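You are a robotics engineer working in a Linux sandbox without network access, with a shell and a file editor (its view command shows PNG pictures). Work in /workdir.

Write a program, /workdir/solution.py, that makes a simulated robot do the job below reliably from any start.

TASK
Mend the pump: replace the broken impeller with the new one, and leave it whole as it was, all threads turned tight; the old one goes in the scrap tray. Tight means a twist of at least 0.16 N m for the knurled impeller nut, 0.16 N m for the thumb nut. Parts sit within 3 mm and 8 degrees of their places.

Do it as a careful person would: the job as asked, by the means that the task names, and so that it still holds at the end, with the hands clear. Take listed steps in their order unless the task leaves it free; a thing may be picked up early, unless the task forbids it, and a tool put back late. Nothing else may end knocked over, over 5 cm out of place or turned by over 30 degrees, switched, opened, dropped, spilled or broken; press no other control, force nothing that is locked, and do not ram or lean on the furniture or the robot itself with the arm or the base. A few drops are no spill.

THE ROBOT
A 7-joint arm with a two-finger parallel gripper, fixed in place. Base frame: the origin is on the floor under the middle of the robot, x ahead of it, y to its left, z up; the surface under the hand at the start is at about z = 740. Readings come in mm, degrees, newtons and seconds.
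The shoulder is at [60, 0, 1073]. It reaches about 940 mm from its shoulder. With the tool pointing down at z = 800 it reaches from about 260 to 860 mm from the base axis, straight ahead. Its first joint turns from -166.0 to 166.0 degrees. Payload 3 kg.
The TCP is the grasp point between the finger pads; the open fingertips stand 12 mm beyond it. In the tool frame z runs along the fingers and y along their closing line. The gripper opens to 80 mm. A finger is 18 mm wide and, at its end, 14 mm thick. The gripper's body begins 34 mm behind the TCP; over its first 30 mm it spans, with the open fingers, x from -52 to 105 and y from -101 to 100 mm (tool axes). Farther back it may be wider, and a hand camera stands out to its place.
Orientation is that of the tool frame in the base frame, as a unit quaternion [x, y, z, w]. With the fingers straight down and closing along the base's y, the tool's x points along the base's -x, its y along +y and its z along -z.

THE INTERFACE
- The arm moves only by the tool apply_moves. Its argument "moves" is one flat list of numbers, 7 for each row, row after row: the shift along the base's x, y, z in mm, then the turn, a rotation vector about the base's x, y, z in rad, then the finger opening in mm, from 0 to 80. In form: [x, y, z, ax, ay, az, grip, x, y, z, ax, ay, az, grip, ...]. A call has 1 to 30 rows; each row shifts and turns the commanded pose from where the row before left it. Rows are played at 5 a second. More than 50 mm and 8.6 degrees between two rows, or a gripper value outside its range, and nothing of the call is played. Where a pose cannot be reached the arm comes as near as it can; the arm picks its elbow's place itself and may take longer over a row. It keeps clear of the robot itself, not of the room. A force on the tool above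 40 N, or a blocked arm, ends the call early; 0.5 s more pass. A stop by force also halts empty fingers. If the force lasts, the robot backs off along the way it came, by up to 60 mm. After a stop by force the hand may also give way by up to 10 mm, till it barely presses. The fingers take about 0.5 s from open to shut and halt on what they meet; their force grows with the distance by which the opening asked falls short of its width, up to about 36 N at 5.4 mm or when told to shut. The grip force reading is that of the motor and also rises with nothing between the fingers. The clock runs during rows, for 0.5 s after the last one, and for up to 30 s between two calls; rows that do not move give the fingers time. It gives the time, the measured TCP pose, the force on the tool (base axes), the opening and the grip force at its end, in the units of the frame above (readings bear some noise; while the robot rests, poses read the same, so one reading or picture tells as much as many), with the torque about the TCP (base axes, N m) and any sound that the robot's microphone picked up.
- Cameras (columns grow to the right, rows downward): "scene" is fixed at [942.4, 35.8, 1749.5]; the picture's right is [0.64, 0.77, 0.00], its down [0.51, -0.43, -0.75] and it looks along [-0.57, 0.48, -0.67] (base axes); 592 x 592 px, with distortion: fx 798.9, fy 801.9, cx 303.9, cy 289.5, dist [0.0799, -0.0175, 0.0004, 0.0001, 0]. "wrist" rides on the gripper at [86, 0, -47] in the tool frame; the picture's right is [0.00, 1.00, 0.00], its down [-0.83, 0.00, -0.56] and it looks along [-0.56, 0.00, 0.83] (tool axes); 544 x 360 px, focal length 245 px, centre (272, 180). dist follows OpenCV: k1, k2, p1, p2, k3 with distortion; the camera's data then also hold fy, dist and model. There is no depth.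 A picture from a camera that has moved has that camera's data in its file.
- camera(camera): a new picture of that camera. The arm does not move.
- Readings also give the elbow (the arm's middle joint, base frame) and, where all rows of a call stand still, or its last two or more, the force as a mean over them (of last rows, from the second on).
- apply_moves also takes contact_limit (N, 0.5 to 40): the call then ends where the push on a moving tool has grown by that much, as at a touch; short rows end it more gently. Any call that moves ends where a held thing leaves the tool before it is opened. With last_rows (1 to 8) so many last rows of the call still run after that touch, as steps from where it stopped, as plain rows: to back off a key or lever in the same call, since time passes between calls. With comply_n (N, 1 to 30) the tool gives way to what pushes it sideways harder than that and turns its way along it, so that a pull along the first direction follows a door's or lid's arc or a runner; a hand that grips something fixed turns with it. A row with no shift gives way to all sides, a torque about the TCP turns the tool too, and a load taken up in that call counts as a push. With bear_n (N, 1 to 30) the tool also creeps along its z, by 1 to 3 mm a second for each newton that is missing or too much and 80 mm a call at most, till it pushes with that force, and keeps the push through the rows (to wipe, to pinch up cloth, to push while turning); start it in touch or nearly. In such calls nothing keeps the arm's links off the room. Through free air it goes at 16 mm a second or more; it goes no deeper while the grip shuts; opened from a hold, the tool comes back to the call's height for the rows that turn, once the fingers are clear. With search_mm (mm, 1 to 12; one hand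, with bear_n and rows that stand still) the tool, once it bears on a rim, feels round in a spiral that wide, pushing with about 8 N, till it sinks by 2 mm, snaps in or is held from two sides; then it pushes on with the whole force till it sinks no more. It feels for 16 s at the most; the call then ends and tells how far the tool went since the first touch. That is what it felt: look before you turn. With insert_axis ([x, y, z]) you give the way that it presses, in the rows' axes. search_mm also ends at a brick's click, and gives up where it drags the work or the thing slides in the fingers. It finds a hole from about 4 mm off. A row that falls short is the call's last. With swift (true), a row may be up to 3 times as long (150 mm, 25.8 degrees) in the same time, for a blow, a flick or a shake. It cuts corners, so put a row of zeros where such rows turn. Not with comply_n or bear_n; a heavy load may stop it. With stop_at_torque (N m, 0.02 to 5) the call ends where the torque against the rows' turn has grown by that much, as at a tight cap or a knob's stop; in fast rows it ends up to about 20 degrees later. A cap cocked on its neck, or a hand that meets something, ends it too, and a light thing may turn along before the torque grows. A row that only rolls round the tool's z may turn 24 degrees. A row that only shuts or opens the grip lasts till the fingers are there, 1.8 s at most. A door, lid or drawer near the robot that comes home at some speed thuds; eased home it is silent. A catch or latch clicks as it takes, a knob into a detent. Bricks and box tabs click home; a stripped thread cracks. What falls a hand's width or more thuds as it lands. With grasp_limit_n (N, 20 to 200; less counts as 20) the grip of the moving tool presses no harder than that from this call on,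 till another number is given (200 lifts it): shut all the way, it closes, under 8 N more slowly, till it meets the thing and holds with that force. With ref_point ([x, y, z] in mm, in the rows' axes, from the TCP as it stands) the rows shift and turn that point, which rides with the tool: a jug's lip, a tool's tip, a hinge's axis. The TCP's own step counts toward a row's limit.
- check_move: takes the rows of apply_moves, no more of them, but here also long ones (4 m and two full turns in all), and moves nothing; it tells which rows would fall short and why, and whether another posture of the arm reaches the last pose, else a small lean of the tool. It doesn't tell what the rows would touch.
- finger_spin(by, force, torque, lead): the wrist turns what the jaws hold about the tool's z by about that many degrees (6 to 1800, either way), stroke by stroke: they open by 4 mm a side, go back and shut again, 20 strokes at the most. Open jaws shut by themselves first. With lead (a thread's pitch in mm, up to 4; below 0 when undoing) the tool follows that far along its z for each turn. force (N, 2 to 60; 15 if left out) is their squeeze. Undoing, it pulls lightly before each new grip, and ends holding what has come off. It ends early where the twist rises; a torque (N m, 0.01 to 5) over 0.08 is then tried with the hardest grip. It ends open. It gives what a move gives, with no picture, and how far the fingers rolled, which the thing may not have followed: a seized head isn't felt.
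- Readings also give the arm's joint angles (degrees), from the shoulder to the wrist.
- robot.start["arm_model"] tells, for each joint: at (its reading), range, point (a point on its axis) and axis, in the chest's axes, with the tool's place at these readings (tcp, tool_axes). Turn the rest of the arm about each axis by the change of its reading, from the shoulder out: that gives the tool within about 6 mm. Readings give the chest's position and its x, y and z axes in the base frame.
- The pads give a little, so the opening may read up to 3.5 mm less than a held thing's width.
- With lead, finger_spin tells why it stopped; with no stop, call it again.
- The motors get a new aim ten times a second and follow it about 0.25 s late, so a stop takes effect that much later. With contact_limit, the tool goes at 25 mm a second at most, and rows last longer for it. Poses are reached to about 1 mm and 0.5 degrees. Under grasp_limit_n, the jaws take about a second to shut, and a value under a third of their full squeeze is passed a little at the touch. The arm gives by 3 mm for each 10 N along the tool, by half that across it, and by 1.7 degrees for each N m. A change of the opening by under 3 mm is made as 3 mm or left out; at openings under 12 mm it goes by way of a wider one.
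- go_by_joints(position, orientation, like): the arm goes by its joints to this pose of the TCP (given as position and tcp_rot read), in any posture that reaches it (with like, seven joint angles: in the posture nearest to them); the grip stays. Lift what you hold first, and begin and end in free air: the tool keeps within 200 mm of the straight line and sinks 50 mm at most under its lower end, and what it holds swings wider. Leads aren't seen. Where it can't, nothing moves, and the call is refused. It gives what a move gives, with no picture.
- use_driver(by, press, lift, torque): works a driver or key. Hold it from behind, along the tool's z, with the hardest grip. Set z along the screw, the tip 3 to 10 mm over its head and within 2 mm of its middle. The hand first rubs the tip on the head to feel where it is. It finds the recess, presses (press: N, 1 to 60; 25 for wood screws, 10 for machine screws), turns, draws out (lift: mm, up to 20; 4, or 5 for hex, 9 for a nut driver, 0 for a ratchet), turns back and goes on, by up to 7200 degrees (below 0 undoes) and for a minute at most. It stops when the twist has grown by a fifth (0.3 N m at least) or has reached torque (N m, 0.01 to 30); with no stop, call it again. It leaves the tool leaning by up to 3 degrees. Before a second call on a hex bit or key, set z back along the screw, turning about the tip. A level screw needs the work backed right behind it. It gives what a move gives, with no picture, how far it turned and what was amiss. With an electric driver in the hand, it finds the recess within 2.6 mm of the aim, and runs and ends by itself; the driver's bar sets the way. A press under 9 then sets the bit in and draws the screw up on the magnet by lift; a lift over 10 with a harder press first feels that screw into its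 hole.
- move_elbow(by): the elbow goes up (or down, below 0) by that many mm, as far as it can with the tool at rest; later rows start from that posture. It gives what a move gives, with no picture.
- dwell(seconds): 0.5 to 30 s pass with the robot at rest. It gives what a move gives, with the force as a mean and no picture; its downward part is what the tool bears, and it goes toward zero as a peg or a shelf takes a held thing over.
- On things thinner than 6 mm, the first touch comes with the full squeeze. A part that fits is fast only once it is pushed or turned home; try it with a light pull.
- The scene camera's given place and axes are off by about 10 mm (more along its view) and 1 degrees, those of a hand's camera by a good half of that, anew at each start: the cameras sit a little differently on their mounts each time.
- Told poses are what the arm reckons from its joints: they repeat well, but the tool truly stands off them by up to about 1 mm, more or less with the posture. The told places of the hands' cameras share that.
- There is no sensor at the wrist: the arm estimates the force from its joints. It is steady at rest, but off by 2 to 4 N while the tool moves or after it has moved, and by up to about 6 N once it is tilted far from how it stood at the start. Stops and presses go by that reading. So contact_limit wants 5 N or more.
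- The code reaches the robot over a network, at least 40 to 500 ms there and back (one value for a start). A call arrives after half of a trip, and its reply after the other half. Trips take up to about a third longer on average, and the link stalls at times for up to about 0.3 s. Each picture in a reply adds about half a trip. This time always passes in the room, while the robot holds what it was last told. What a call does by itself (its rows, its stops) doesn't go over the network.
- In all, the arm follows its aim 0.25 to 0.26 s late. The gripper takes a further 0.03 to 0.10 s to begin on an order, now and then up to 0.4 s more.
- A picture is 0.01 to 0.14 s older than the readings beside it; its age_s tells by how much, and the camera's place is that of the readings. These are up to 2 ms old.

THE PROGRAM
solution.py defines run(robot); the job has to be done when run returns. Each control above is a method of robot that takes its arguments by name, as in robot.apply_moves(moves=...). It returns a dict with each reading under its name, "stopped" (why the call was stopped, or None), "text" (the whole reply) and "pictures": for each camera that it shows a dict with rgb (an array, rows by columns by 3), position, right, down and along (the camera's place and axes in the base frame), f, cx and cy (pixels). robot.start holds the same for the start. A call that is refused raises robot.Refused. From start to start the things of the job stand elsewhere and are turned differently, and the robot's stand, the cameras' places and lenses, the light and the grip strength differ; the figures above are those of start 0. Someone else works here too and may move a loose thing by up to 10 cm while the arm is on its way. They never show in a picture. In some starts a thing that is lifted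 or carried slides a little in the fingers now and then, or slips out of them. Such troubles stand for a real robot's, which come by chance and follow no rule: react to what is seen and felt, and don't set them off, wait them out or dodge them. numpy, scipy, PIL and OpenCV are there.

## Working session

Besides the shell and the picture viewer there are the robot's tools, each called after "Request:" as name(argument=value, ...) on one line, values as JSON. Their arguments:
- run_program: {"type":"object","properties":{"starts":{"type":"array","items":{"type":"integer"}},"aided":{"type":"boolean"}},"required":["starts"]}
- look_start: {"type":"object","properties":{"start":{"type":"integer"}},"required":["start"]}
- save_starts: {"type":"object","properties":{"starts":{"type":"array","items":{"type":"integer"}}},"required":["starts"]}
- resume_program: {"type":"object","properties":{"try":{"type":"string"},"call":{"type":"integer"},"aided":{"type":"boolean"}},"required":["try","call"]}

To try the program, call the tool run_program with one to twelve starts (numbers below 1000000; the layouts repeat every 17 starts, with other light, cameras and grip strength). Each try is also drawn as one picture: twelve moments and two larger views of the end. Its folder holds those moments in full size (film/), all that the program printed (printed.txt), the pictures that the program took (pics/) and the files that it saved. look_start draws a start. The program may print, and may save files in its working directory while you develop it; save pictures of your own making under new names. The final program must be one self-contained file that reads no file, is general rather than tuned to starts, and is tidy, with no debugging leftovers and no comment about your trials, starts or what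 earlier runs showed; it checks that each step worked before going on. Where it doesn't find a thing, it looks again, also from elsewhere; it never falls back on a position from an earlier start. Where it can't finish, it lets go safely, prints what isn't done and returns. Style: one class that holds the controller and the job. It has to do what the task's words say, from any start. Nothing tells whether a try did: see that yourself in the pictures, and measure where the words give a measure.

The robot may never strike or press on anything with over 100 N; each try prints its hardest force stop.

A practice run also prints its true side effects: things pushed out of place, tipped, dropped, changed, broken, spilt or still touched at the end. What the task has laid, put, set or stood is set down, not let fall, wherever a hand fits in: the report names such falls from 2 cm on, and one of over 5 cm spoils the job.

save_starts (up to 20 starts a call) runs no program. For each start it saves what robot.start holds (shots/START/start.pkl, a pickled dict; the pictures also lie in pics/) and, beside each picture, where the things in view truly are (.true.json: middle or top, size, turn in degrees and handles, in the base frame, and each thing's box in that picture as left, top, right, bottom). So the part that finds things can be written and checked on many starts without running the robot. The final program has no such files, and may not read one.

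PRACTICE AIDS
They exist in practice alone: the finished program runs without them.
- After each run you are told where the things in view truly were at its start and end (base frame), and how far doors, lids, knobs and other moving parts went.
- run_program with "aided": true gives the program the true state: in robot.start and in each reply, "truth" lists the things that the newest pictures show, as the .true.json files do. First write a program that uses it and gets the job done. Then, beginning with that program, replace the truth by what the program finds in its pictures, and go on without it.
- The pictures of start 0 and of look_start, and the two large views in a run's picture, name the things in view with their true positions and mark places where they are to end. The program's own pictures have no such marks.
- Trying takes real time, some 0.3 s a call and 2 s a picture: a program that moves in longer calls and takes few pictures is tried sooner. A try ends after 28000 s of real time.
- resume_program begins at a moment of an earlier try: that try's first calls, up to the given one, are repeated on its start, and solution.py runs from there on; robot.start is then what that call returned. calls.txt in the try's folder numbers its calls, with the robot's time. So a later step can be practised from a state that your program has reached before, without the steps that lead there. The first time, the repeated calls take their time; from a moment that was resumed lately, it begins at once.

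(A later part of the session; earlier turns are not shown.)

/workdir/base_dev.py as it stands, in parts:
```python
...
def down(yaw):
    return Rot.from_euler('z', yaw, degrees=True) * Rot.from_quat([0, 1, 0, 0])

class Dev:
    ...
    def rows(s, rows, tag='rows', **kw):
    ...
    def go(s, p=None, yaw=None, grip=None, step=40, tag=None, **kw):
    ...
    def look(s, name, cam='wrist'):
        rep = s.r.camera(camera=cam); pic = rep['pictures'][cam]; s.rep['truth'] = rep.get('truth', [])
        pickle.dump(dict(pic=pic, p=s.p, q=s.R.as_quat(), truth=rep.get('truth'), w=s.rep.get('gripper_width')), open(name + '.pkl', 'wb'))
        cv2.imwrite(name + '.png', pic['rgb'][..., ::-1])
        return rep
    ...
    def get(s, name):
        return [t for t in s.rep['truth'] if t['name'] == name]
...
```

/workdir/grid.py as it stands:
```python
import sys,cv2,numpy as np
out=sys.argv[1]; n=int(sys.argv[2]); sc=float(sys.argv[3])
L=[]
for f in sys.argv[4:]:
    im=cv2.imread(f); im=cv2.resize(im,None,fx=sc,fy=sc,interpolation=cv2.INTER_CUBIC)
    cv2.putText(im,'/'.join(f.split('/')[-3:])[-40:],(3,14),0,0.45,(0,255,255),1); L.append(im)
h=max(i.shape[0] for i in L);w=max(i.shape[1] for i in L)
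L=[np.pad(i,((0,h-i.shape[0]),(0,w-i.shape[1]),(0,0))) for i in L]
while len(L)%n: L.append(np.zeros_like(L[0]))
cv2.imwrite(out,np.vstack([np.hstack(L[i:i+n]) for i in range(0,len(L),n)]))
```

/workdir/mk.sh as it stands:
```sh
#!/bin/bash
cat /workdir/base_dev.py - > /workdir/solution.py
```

Request:
resume_program(try="017_start0", call=397, aided=true)

```text
start 0: the program ran to its end; ended at 1008 s after 157 calls; force stops 0; side effects: none; picture: runs/018_start0/film.png
truly, at the start (base frame, mm): new impeller middle [315.0, 517.0, 753.0], turned 45.0 degrees; suction plate middle [200.0, 665.0, 815.0], turned 0.0 degrees; strainer cage middle [200.0, 665.0, 831.0], turned 0.0 degrees; thumb nut middle [200.0, 719.0, 845.0], turned 0.0 degrees; thumb nut middle [153.0, 638.0, 845.0], turned 0.0 degrees; thumb nut middle [247.0, 638.0, 845.0], turned 0.0 degrees; scrap top [395.0, 687.0, 744.0], turned -63.0 degrees
truly, at the end (base frame, mm): suction plate middle [200.0, 665.0, 815.0], turned 0.0 degrees; strainer cage middle [201.0, 665.0, 831.0], turned 0.0 degrees; thumb nut middle [30.0, 641.0, 747.0], turned 21.0 degrees; thumb nut middle [200.0, 719.0, 845.0], turned -19.0 degrees; thumb nut middle [31.0, 590.0, 747.0], turned 15.0 degrees; broken impeller middle [396.0, 688.0, 757.0], turned 0.0 degrees; scrap top [395.0, 687.0, 744.0], turned -63.0 degrees; scrap tray middle [395.0, 687.0, 755.0], turned -63.0 degrees; leaflet middle [288.0, 994.0, 873.0], turned -8.0 degrees
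 0
    thumb nut [30.0, 641.0, 747.0] 21.0 0
    thumb nut [30.0, 540.0, 747.0] 179.0 0
    thumb nut [31.0, 590.0, 747.0] 15.0 0
jaws 910 [29.6, 539.8, 752.8] y222.1 F[-3.5, 0.1, 2.3] Tz0.06 w24.1  
up 912 [29.3, 540.1, 900.6] y222.1 F[-1.9, 0.3, -0.8] Tz0.01 w24.1  
held [ 0.7 -0.1 -6.6] 179.0 0
held [ 0.8 -1.2 -6.5] 179.0 0
held [ 0.4 -0.3 -6.3] 179.0 0
touch 920 [200.2, 720.8, 861.9] y222.1 F[0.1, -1.2, 2.7] Tz0.0 w24.1 stopped in row 13: the force on the tool 
held [ 0.8  0.2 -5.9] 179.0 0
fwd 923 [200.2, 720.5, 861.5] y30.9 F[-1.6, 1.8, 2.2] Tz0.06 w24.1  
[([200.0, 719.0, 851.0], -14.0)] [183.2, 269.1, 1212.1] 57.5
fwd 929 [197.9, 718.5, 860.5] y29.7 F[-4.4, -9.1, 4.2] Tz-0.13 w23.8  
pull 930 [197.9, 718.5, 860.6] y29.8 F[-3.5, -6.3, -3.9] Tz-0.09 w23.8  
[([200.0, 719.0, 850.0], 154.0)] [185.1, 268.9, 1210.9] 57.0
fwd 937 [197.7, 718.4, 859.6] y29.9 F[-4.0, -10.7, 3.2] Tz0.0 w23.8  
[([200.0, 719.0, 850.0], -37.0)] [186.0, 269.1, 1210.0] 56.7
fwd 944 [197.9, 718.4, 858.6] y29.7 F[-1.8, -9.7, 4.2] Tz-0.02 w23.8  
[([200.0, 719.0, 849.0], 131.0)] [186.9, 268.1, 1210.1] 56.4
fwd 951 [198.1, 718.8, 857.4] y29.5 F[-2.8, -12.8, 3.1] Tz-0.11 w24.1  
[([200.0, 719.0, 849.0], -61.0)] [186.0, 268.0, 1209.0] 56.5
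fwd 959 [198.6, 718.9, 857.2] y29.9 F[-3.2, -10.3, 3.5] Tz0.03 w23.8  
[([200.0, 719.0, 848.0], 107.0)] [187.0, 268.0, 1208.9] 56.4
fwd 966 [198.0, 718.7, 856.3] y29.7 F[-4.0, -10.3, 3.7] Tz0.04 w23.4  
[([200.0, 719.0, 848.0], -85.0)] [194.0, 266.9, 1206.1] 54.3
fwd 972 [198.1, 718.7, 855.2] y29.7 F[-4.2, -10.4, 1.9] Tz0.09 w23.8  
[([200.0, 719.0, 847.0], 84.0)] [196.1, 265.9, 1204.0] 53.8
fwd 978 [198.2, 718.7, 854.5] y29.5 F[-3.8, -11.7, 4.6] Tz0.02 w24.1  
[([200.0, 719.0, 847.0], -108.0)] [197.8, 266.1, 1202.2] 53.4
fwd 984 [197.9, 718.5, 853.2] y29.7 F[-3.0, -9.8, 1.8] Tz-0.02 w23.8  
[([200.0, 719.0, 846.0], 60.0)] [198.1, 265.9, 1202.2] 53.2
fwd 991 [198.1, 718.7, 853.3] y29.4 F[-4.9, -9.4, 1.8] Tz0.04 w23.8  
[([200.0, 719.0, 846.0], -132.0)] [198.0, 267.1, 1200.9] 53.4
fwd 996 [201.2, 720.2, 853.2] y204.8 F[-0.3, 1.0, 1.4] Tz0.01 w24.1 stopped in row 3: the torque grew by the 
[([200.0, 719.0, 846.0], -149.0)] [198.9, 267.0, 1200.9] 53.2
fwd 1001 [197.7, 718.5, 852.5] y29.8 F[-6.9, -9.3, 2.9] Tz-0.15 w24.1  
[([200.0, 719.0, 845.0], 19.0)] [201.0, 266.0, 1199.0] 52.5
fwd 1006 [202.8, 718.8, 851.9] y174.0 F[-1.3, 1.5, -0.3] Tz-0.12 w24.1 stopped in row 5: the torque grew by the 
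[([200.0, 719.0, 845.0], -19.0)] [203.0, 264.9, 1199.1] 52.1
```

```bash
cd /workdir; head -52 runs/018_start0/printed.txt | cut -c1-140
```

```text
    suction plate [-240.0, 660.0, 749.0] 0.0 0
jaws 812 [-240.2, 660.3, 758.4] y89.8 F[-2.2, -2.0, 0.2] Tz0.11 w40.9  
up 814 [-239.3, 659.8, 837.3] y89.8 F[-1.9, -1.0, 1.4] Tz-0.01 w0.0 stopped in row 4: the held thing left th 
stopped in row 4: the held thing left the tool; the commanded pose is now the measured one
jaws 815 [-239.4, 660.0, 837.5] y89.8 F[-2.2, -1.2, 0.7] Tz-0.03 w59.7  
    suction plate [-240.0, 660.0, 749.0] 0.0 0
    suction plate [-240.0, 660.0, 749.0] 0.0 0
jaws 822 [-240.2, 660.3, 758.5] y89.8 F[0.5, 1.9, 1.9] Tz0.0 w40.9  
up 824 [-239.7, 659.5, 899.7] y89.8 F[0.7, 0.0, -3.7] Tz0.12 w40.9  
held [ 0.7 -0.5 -8.7] 0.0 0
held [ -0.6  -0.8 -12.5] 1.0 0
touch (3, 0) 836 [203.9, 666.1, 870.8] y90.0 F[-1.5, -2.1, -0.6] Tz0.05 w40.9 stopped in row 4: the force on the tool  
held [  1.1  -1.1 -11.8] 1.0 0
touch (0, 2.5) 842 [200.8, 668.4, 870.3] y90.0 F[-1.5, -0.2, -2.3] Tz0.1 w40.9 stopped in row 4: the force on the tool  
held [  1.2  -1.4 -12.3] 1.0 1
touch (2, 0) 845 [201.0, 666.1, 868.6] y90.0 F[-3.9, 1.7, -2.1] Tz0.1 w40.9 stopped in row 5: the force on the tool  
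held [  1.   -1.1 -12.6] 1.0 1
touch (1.5, 0) 851 [201.0, 666.3, 868.1] y90.0 F[-3.2, 2.6, -2.9] Tz-0.09 w40.9 stopped in row 6: the force on the tool  
held [  1.   -1.3 -12.1] 1.0 3
touch (1, 0) 856 [201.1, 666.4, 868.2] y90.2 F[-1.5, 0.4, -1.4] Tz0.07 w40.9 stopped in row 5: the force on the tool  
held [  0.9  -1.4 -12.2] 1.0 5
touch (0, 0) 866 [200.5, 665.8, 828.0] y89.9 F[-1.5, -1.4, 0.5] Tz0.15 w40.9 stopped in row 25: the force on the tool 
held [  0.5  -0.8 -12. ] 0.0 0
jaws 868 [200.9, 665.8, 874.0] y90.0 F[-1.6, 0.1, 0.0] Tz0.08 w59.7  
    suction plate [200.0, 665.0, 815.0] 0.0 0
    strainer cage [-99.0, 641.0, 761.0] 0.0 0
jaws 878 [-98.9, 640.8, 782.6] y90.0 F[0.1, -0.5, 0.1] Tz0.01 w33.3  
up 880 [-99.0, 641.3, 899.2] y89.9 F[-0.7, -1.3, 0.0] Tz0.01 w33.3  
held [  0.   -0.3 -20.2] 0.0 0
held [  0.7  -0.7 -21.2] 0.0 0
touch (3, 0) 893 [200.3, 666.0, 852.5] y90.0 F[-4.5, -2.4, 3.2] Tz0.15 w33.3 stopped in row 26: the force on the tool 
held [  0.7  -1.  -20.5] 0.0 0
jaws 895 [200.3, 666.0, 852.4] y90.0 F[-1.1, -0.9, 2.1] Tz0.1 w60.1  
    strainer cage [201.0, 665.0, 831.0] 0.0 0
    thumb nut [30.0, 641.0, 747.0] 21.0 0
    thumb nut [30.0, 540.0, 747.0] 179.0 0
    thumb nut [31.0, 590.0, 747.0] 15.0 0
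jaws 910 [29.6, 539.8, 752.8] y222.1 F[-3.5, 0.1, 2.3] Tz0.06 w24.1  
up 912 [29.3, 540.1, 900.6] y222.1 F[-1.9, 0.3, -0.8] Tz0.01 w24.1  
held [ 0.7 -0.1 -6.6] 179.0 0
held [ 0.8 -1.2 -6.5] 179.0 0
held [ 0.4 -0.3 -6.3] 179.0 0
touch 920 [200.2, 720.8, 861.9] y222.1 F[0.1, -1.2, 2.7] Tz0.0 w24.1 stopped in row 13: the force on the tool 
held [ 0.8  0.2 -5.9] 179.0 0
fwd 923 [200.2, 720.5, 861.5] y30.9 F[-1.6, 1.8, 2.2] Tz0.06 w24.1  
[([200.0, 719.0, 851.0], -14.0)] [183.2, 269.1, 1212.1] 57.5
fwd 929 [197.9, 718.5, 860.5] y29.7 F[-4.4, -9.1, 4.2] Tz-0.13 w23.8  
pull 930 [197.9, 718.5, 860.6] y29.8 F[-3.5, -6.3, -3.9] Tz-0.09 w23.8  
[([200.0, 719.0, 850.0], 154.0)] [185.1, 268.9, 1210.9] 57.0
fwd 937 [197.7, 718.4, 859.6] y29.9 F[-4.0, -10.7, 3.2] Tz0.0 w23.8  
[([200.0, 719.0, 850.0], -37.0)] [186.0, 269.1, 1210.0] 56.7
fwd 944 [197.9, 718.4, 858.6] y29.7 F[-1.8, -9.7, 4.2] Tz-0.02 w23.8  
```

```bash
cd /workdir; ls runs/018_start0/*.png | tr '\n' ' '; python3 grid.py v/a.png 3 1.0 runs/018_start0/p8*.png runs/018_start0/h82*.png runs/018_start0/h88*.png runs/018_start0/p9*.png runs/018_start0/h91*.png
```

```text
runs/018_start0/a0.png runs/018_start0/a1.png runs/018_start0/b.png runs/018_start0/c.png runs/018_start0/film.png runs/018_start0/g812.png runs/018_start0/g821.png runs/018_start0/g878.png runs/018_start0/g909.png runs/018_start0/h824.png runs/018_start0/h828.png runs/018_start0/h835.png runs/018_start0/h841.png runs/018_start0/h845.png runs/018_start0/h851.png runs/018_start0/h855.png runs/018_start0/h865.png runs/018_start0/h880.png runs/018_start0/h883.png runs/018_start0/h893.png runs/018_start0/h911.png runs/018_start0/h914.png runs/018_start0/h916.png runs/018_start0/h920.png runs/018_start0/p807.png runs/018_start0/p819.png runs/018_start0/p874.png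 runs/018_start0/p904.png runs/018_start0/s0.png runs/018_start0/s1.png runs/018_start0/s10.png runs/018_start0/s11.png runs/018_start0/s12.png runs/018_start0/s13.png runs/018_start0/s2.png runs/018_start0/s3.png runs/018_start0/s4.png runs/018_start0/s5.png runs/018_start0/s6.png runs/018_start0/s7.png runs/018_start0/s8.png runs/018_start0/s9.png runs/018_start0/x815.png 
```

View /workdir/v/a.png

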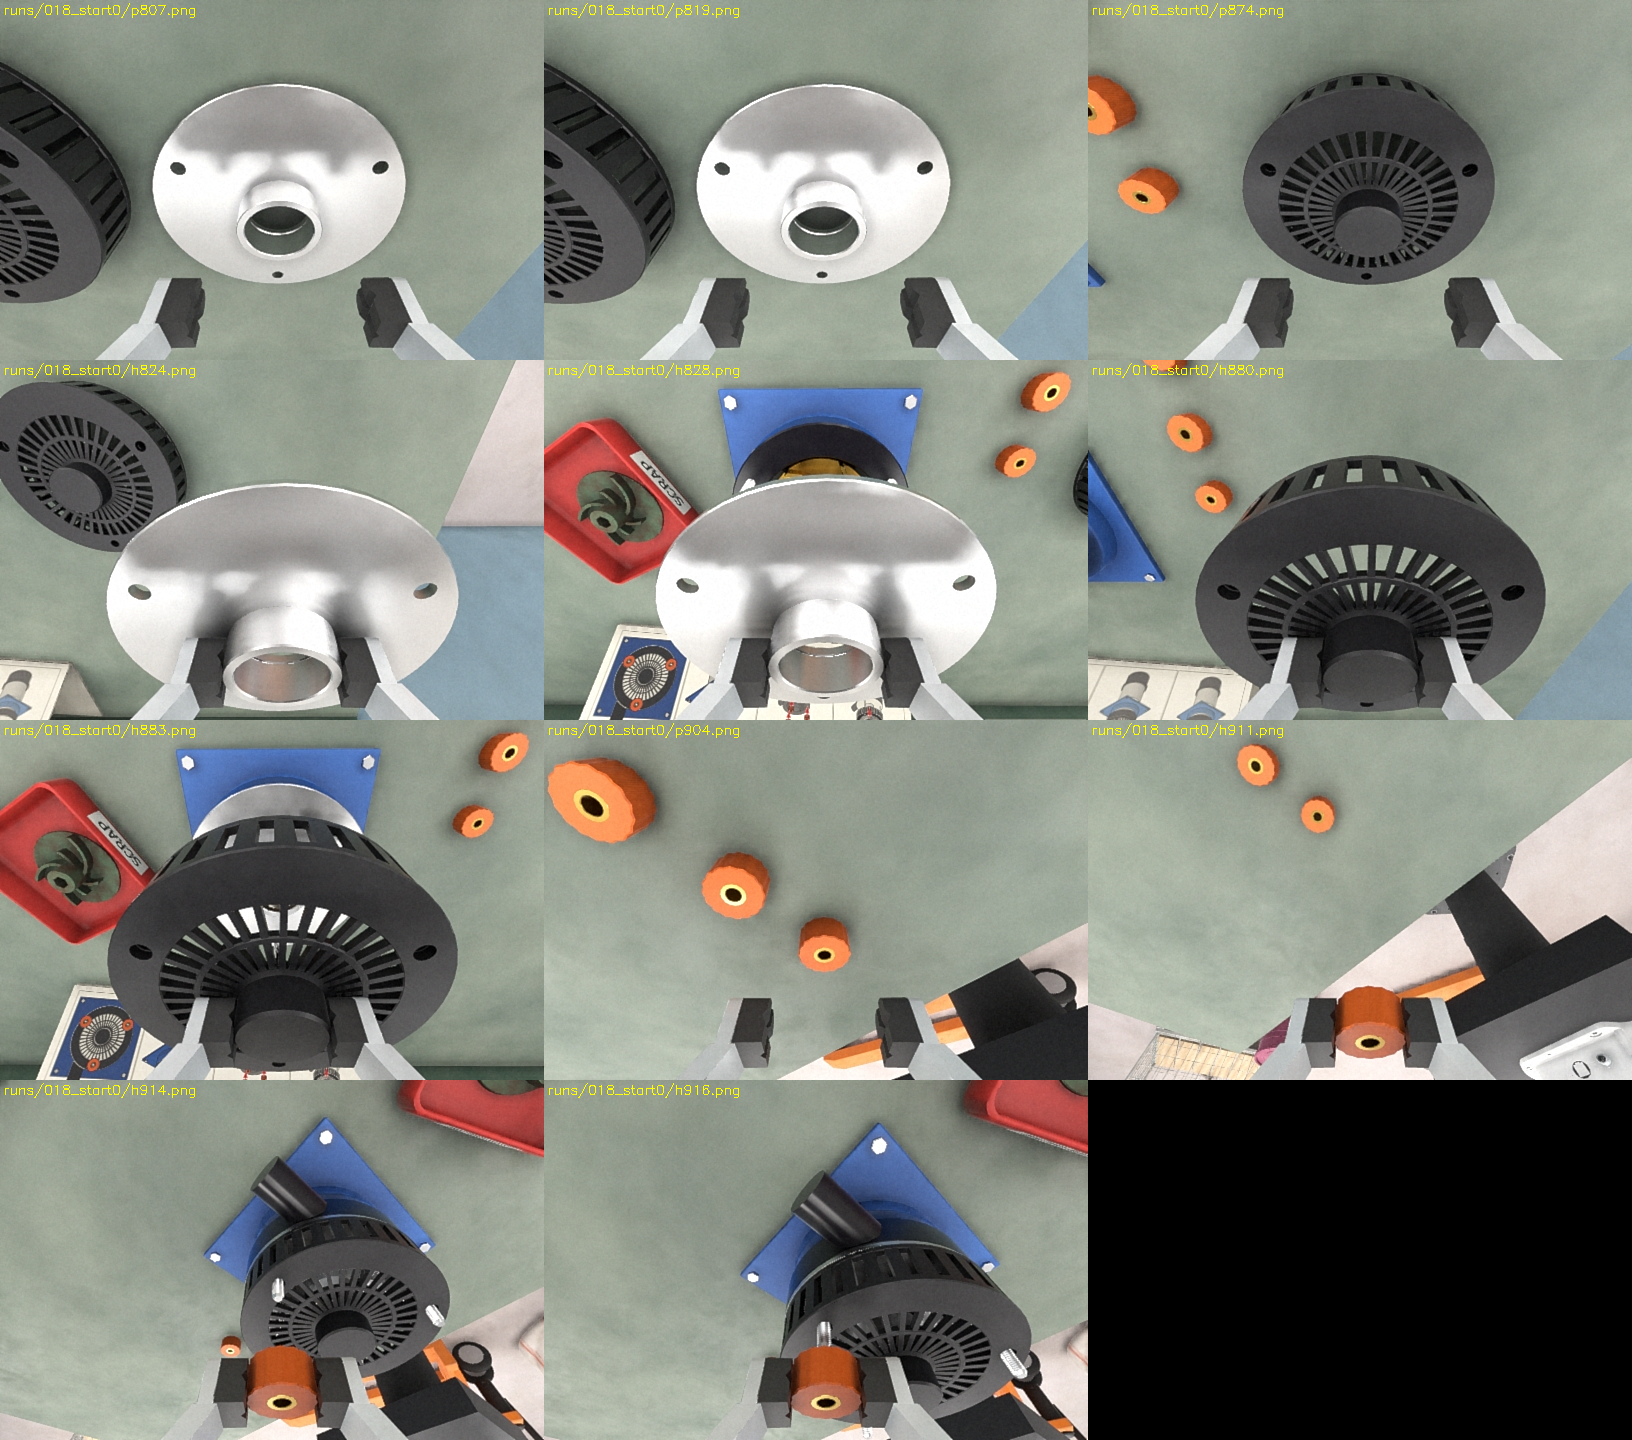

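```bash
cd /workdir; ls shots/1/pics; python3 grid.py v/a.png 5 0.6 $(for i in $(seq 0 16); do ls shots/$i/pics/*scene.png; done); python3 grid.py v/b.png 3 1.0 runs/016_start0/p6*.png runs/016_start0/h64*.png runs/008_start0/a2.png runs/011_start0/a5.png runs/011_start0/a7.png runs/013_start0/h*.png
```

```text
000_scene.json
000_scene.png
000_scene.true.json
000_wrist.json
000_wrist.png
000_wrist.true.json
```

View /workdir/v/a.png

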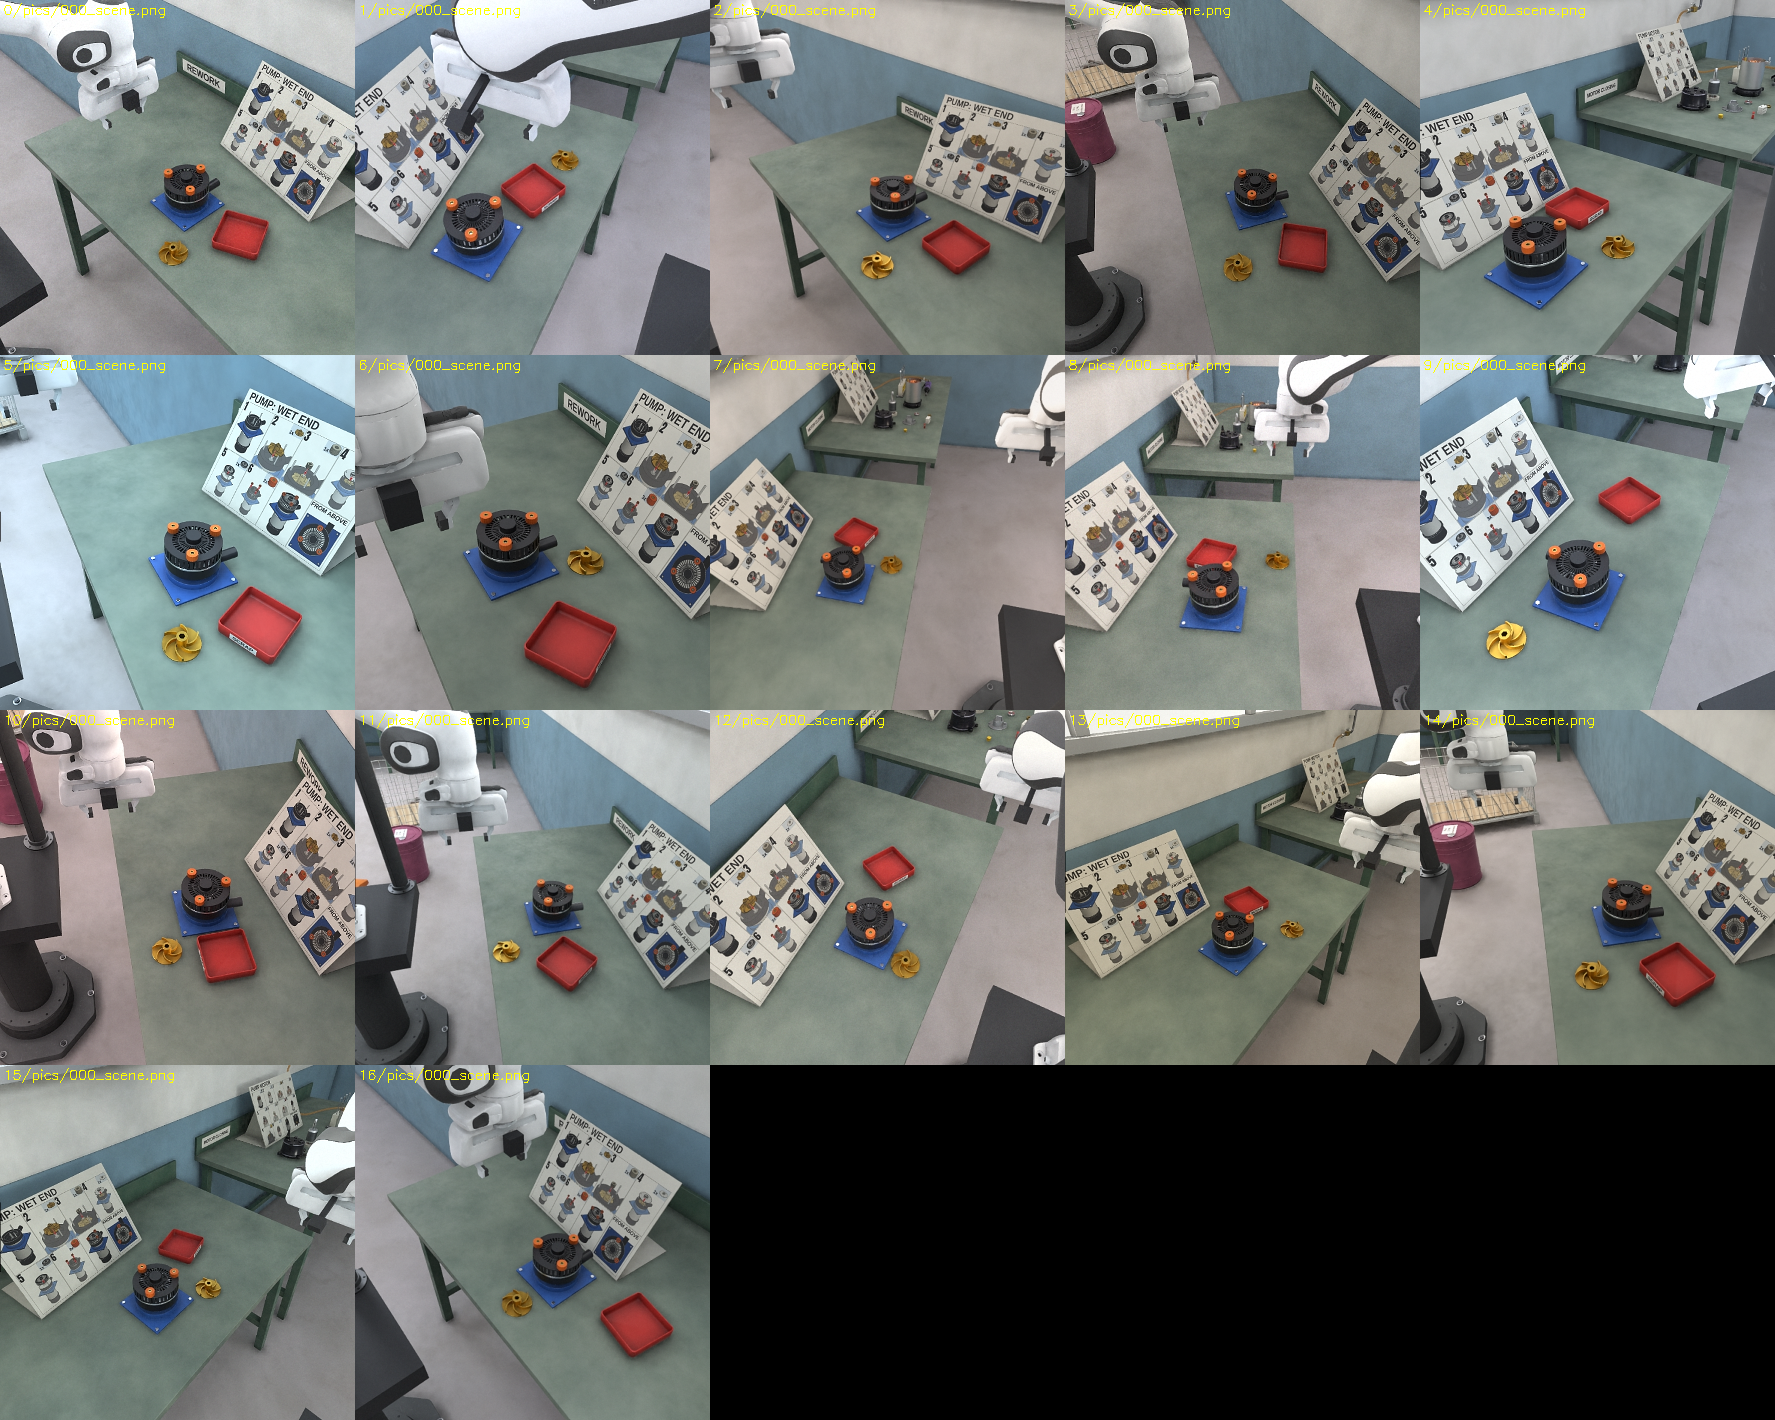

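View /workdir/v/b.png

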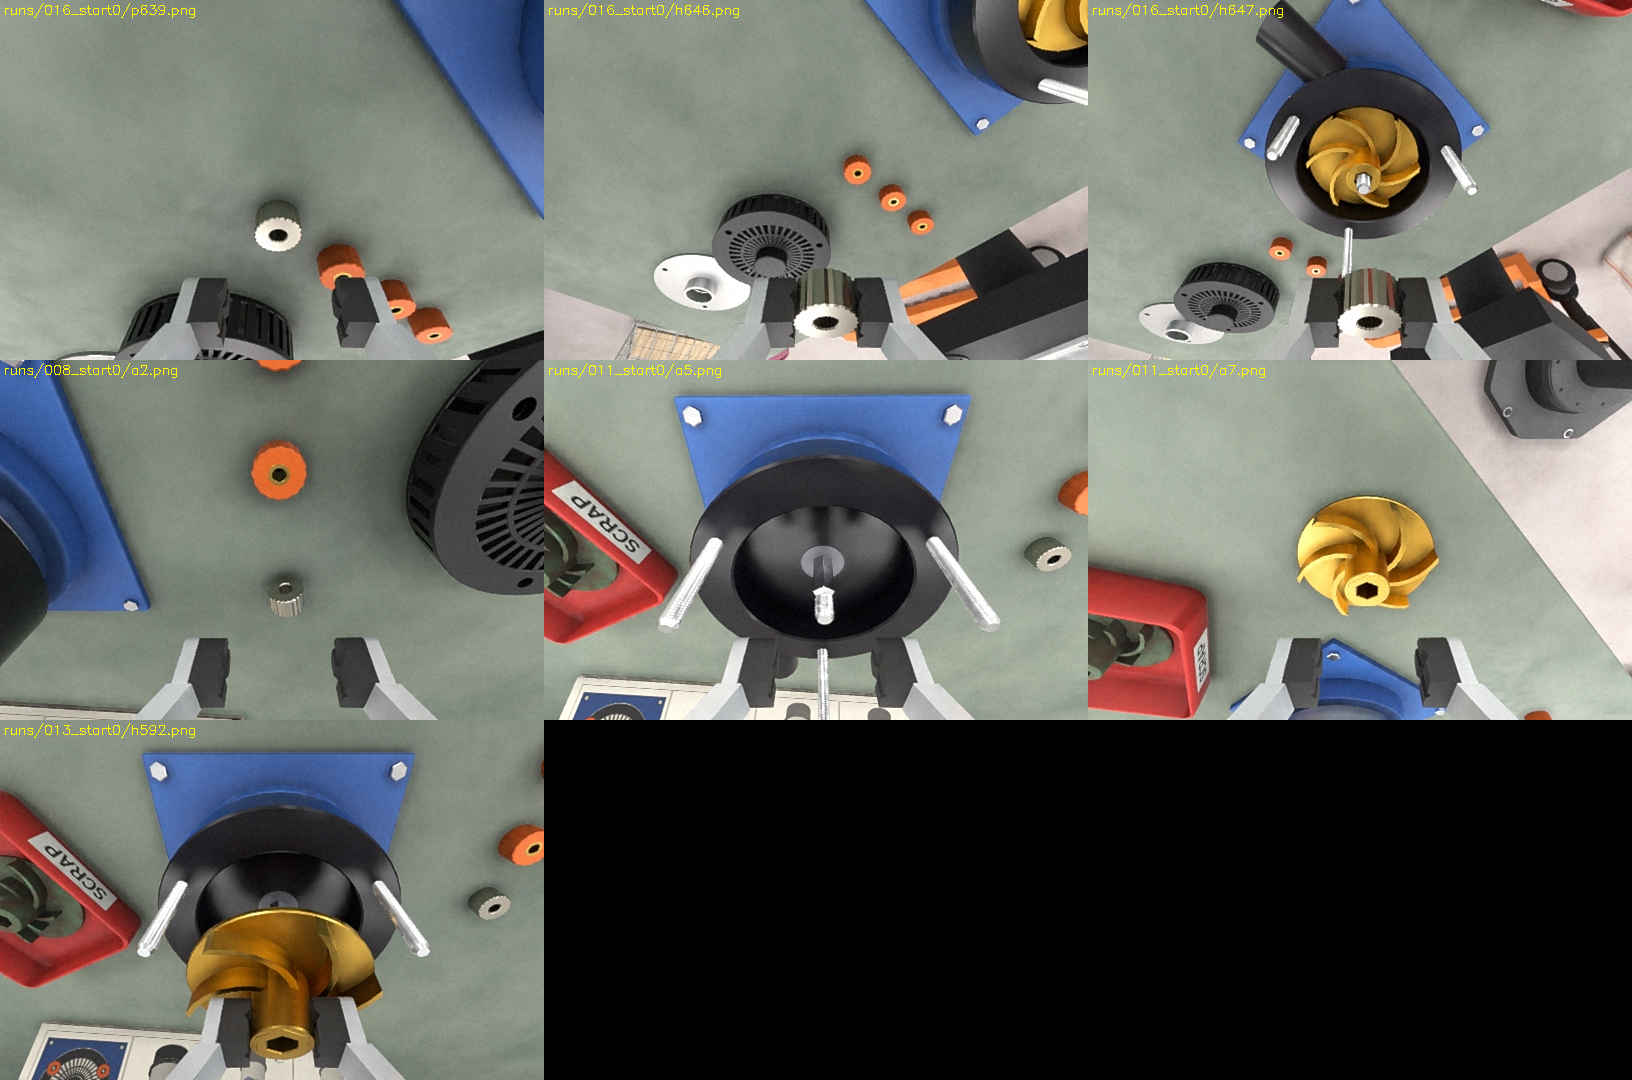

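```bash
cd /workdir; cat > tab.py <<'E'
import json, numpy as np, pickle
for i in range(17):
    T=json.load(open(f'shots/{i}/pics/000_scene.true.json'))
    T=T if isinstance(T,list) else T.get('things',T)
    g=lambda n:[t for t in T if t['name']==n]
    P=np.array(g('strainer cage')[0]['centre'][:2]); py=g('strainer cage')[0]['yaw']
    I=g('new impeller')[0]; Tr=(g('scrap tray') or g('scrap'))[0]; L=g('leaflet')
    Ic=np.array(I['centre'][:2]); Tc=np.array((Tr.get('centre') or Tr.get('top'))[:2])
    s=pickle.load(open(f'shots/{i}/start.pkl','rb'))
    sh=np.array([60,0])
    def ld(p):
        if not L: return None
        c=np.array(L[0]['centre'][:2]); a=np.radians(L[0]['yaw']); d=p-c
        u=d@[np.cos(a),np.sin(a)]; v=d@[-np.sin(a),np.cos(a)]
        return int(np.hypot(max(abs(u)-210,0),max(abs(v)-96.5,0)))
    print(i,'P',P,py,'r',int(np.linalg.norm(P-sh)),'| imp',Ic-P,int(np.linalg.norm(Ic-P)),'r',int(np.linalg.norm(Ic-sh)),'leaf',ld(Ic),'| tray',Tc-P,int(np.linalg.norm(Tc-P)),'r',int(np.linalg.norm(Tc-sh)),'leaf',ld(Tc),'| Pleaf',ld(P),'hand',np.round(s['position']).astype(int), round(s['joint angles'][6]))
print(s['arm_model'])
E
python3 tab.py
```

```text
0 P [200. 665.] 0.0 r 679 | imp [ 115. -148.] 187 r 576 leaf None | tray [195.  22.] 196 r 764 leaf None | Pleaf None hand [ 133  528 1085] 82
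1 P [  0. 615.] 0.0 r 617 | imp [336. -76.] 344 r 605 leaf None | tray [186. -50.] 192 r 578 leaf None | Pleaf None hand [   5  521 1120] 84
2 P [ 50. 715.] 0.0 r 715 | imp [ 132. -146.] 196 r 581 leaf None | tray [204.  44.] 208 r 783 leaf None | Pleaf None hand [ -64  426 1123] 96
3 P [200. 715.] 0.0 r 728 | imp [ 193. -115.] 224 r 686 leaf None | tray [196.  71.] 208 r 854 leaf None | Pleaf None hand [ 123  542 1039] 83
4 P [150. 665.] 0.0 r 671 | imp [167. -96.] 192 r 624 leaf None | tray [234.  74.] 245 r 806 leaf None | Pleaf None hand [ 435  214 1054] 29
5 P [100. 615.] 0.0 r 616 | imp [ 164. -106.] 195 r 548 leaf None | tray [195.  52.] 201 r 707 leaf None | Pleaf None hand [-169  374 1068] 92
6 P [ 50. 615.] 0.0 r 615 | imp [ 74. 145.] 162 r 762 leaf None | tray [242.   4.] 242 r 661 leaf None | Pleaf None hand [ 294  386 1107] 65
7 P [150. 715.] 0.0 r 720 | imp [  94. -131.] 161 r 612 leaf None | tray [202.  28.] 203 r 798 leaf None | Pleaf None hand [ 359  229 1126] 37
8 P [ 50. 615.] 0.0 r 615 | imp [ 207. -163.] 263 r 493 leaf None | tray [195.  47.] 200 r 687 leaf None | Pleaf None hand [ 347  440 1071] 57
9 P [470. 329.] -45.0 r 525 | imp [-59. 178.] 187 r 616 leaf None | tray [ 225. -223.] 316 r 643 leaf None | Pleaf None hand [ 458   33 1130] 4
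10 P [200. 615.] 0.0 r 630 | imp [ 113. -125.] 168 r 551 leaf None | tray [163.  17.] 163 r 700 leaf None | Pleaf None hand [ 141  402 1088] 78
11 P [100. 665.] 0.0 r 666 | imp [ 121. -169.] 207 r 521 leaf None | tray [205. -12.] 205 r 697 leaf None | Pleaf None hand [ 126  429 1072] 80
12 P [150. 565.] 0.0 r 572 | imp [ -37. -123.] 128 r 445 leaf None | tray [236.  63.] 244 r 707 leaf None | Pleaf None hand [ 354  298 1138] 45
13 P [200. 665.] 0.0 r 679 | imp [ 189. -101.] 214 r 652 leaf None | tray [197. 103.] 222 r 838 leaf None | Pleaf None hand [ 343  344 1089] 50
14 P [200. 715.] 0.0 r 728 | imp [ 161. -122.] 202 r 665 leaf None | tray [201.  66.] 211 r 852 leaf None | Pleaf None hand [  11  419 1036] 84
15 P [150. 665.] 0.0 r 671 | imp [141. -82.] 163 r 627 leaf None | tray [225. 104.] 247 r 831 leaf None | Pleaf None hand [ 377  342 1048] 47
16 P [150. 615.] 0.0 r 621 | imp [  11. -139.] 139 r 486 leaf 255 | tray [239.  47.] 243 r 739 leaf 137 | Pleaf 117 hand [  81  511 1114] 85
{'at': [67.37, -8.37, 19.36, 121.14, 3.0, 66.78, 85.37], 'range': [[-164.0, 164.0], [-99.0, 99.0], [-164.0, 164.0], [6.0, 174.0], [-164.0, 164.0], [-33.0, 179.0], [-209.0, 119.0]], 'point': [[60.0, 0.0, 0.0], [60.0, 0.0, 0.0], [42.3, -42.5, 312.6], [46.7, 39.1, 324.0], [73.5, 423.6, 248.4], [73.5, 423.6, 248.4], [80.7, 511.4, 141.4]], 'axis': [[0.0, 0.0, 1.0], [-0.923, 0.3847, 0.0], [-0.056, -0.1344, 0.9893], [-0.997, 0.0602, -0.0483], [0.0744, 0.9161, -0.394], [-0.9967, 0.0808, -0.0002], [0.0003, 0.0004, -1.0]], 'slides': [False, False, False, False, False, False, False], 'tcp': [80.7, 511.4, 41.4], 'tool_axes': [[-1.0, 0.0, -0.0003], [0.0, 1.0, 0.0004], [0.0003, 0.0004, -1.0]]}
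```

```bash
cd /workdir; ./mk.sh <<'E'

def pose(d, p, yaw, pitch=0, roll=0):
    R = down(yaw) * Rot.from_euler('yx', [pitch, roll], degrees=True)
    d.go(p, yaw)
    rv = (R * d.cR.inv()).as_rotvec(); n = int(np.ceil(np.degrees(np.linalg.norm(rv)) / 8))
    if n: 
        cy = d.cy; d.rows([[0,0,0,*(rv/n),80]] * n, None); d.cy = cy
def run(robot):
    d = Dev(robot)
    T = robot.start['truth']; g = lambda n: [t for t in T if t['name'] == n]
    P = np.array(g('strainer cage')[0]['centre'][:2]); az = np.degrees(np.arctan2(P[1], P[0] - 60))
    I = np.array(g('new impeller')[0]['centre'][:2]); Tr = np.array(g('scrap')[0]['top'][:2])
    k = 0
    for z, yaw, pitch, roll, back in [(1030, -48, 0,0,60), (1030, 48, 0,0,60), (1030, 144, 0,0,60), (905, 144, 0,0,0), (905, 48, 0,0,0), (905, -48, 0,0,0), (925, 45, 20,0,0), (925, 45, -20,0,0), (925,45,0,20,0),(925,45,0,-20,0)]:
        a = np.radians(az)
        pose(d, [P[0]-back*np.cos(a), P[1]-back*np.sin(a), z], az + yaw, pitch, roll); d.rows([[0,0,0,0,0,0,80]], None); d.look('c%d' % k); k += 1
    d.go([*P, 930], az); d.go([*I, 930]); d.look('i0'); d.go([*I, 890], az+60); d.look('i1')
    d.go([*I, 930]); v = Tr - [60, 0]; v = v * min(1, 740 / np.linalg.norm(v)); d.go([v[0] + 60, v[1], 930], az - 20); d.look('t0')
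E
```

```text
(no output)
```

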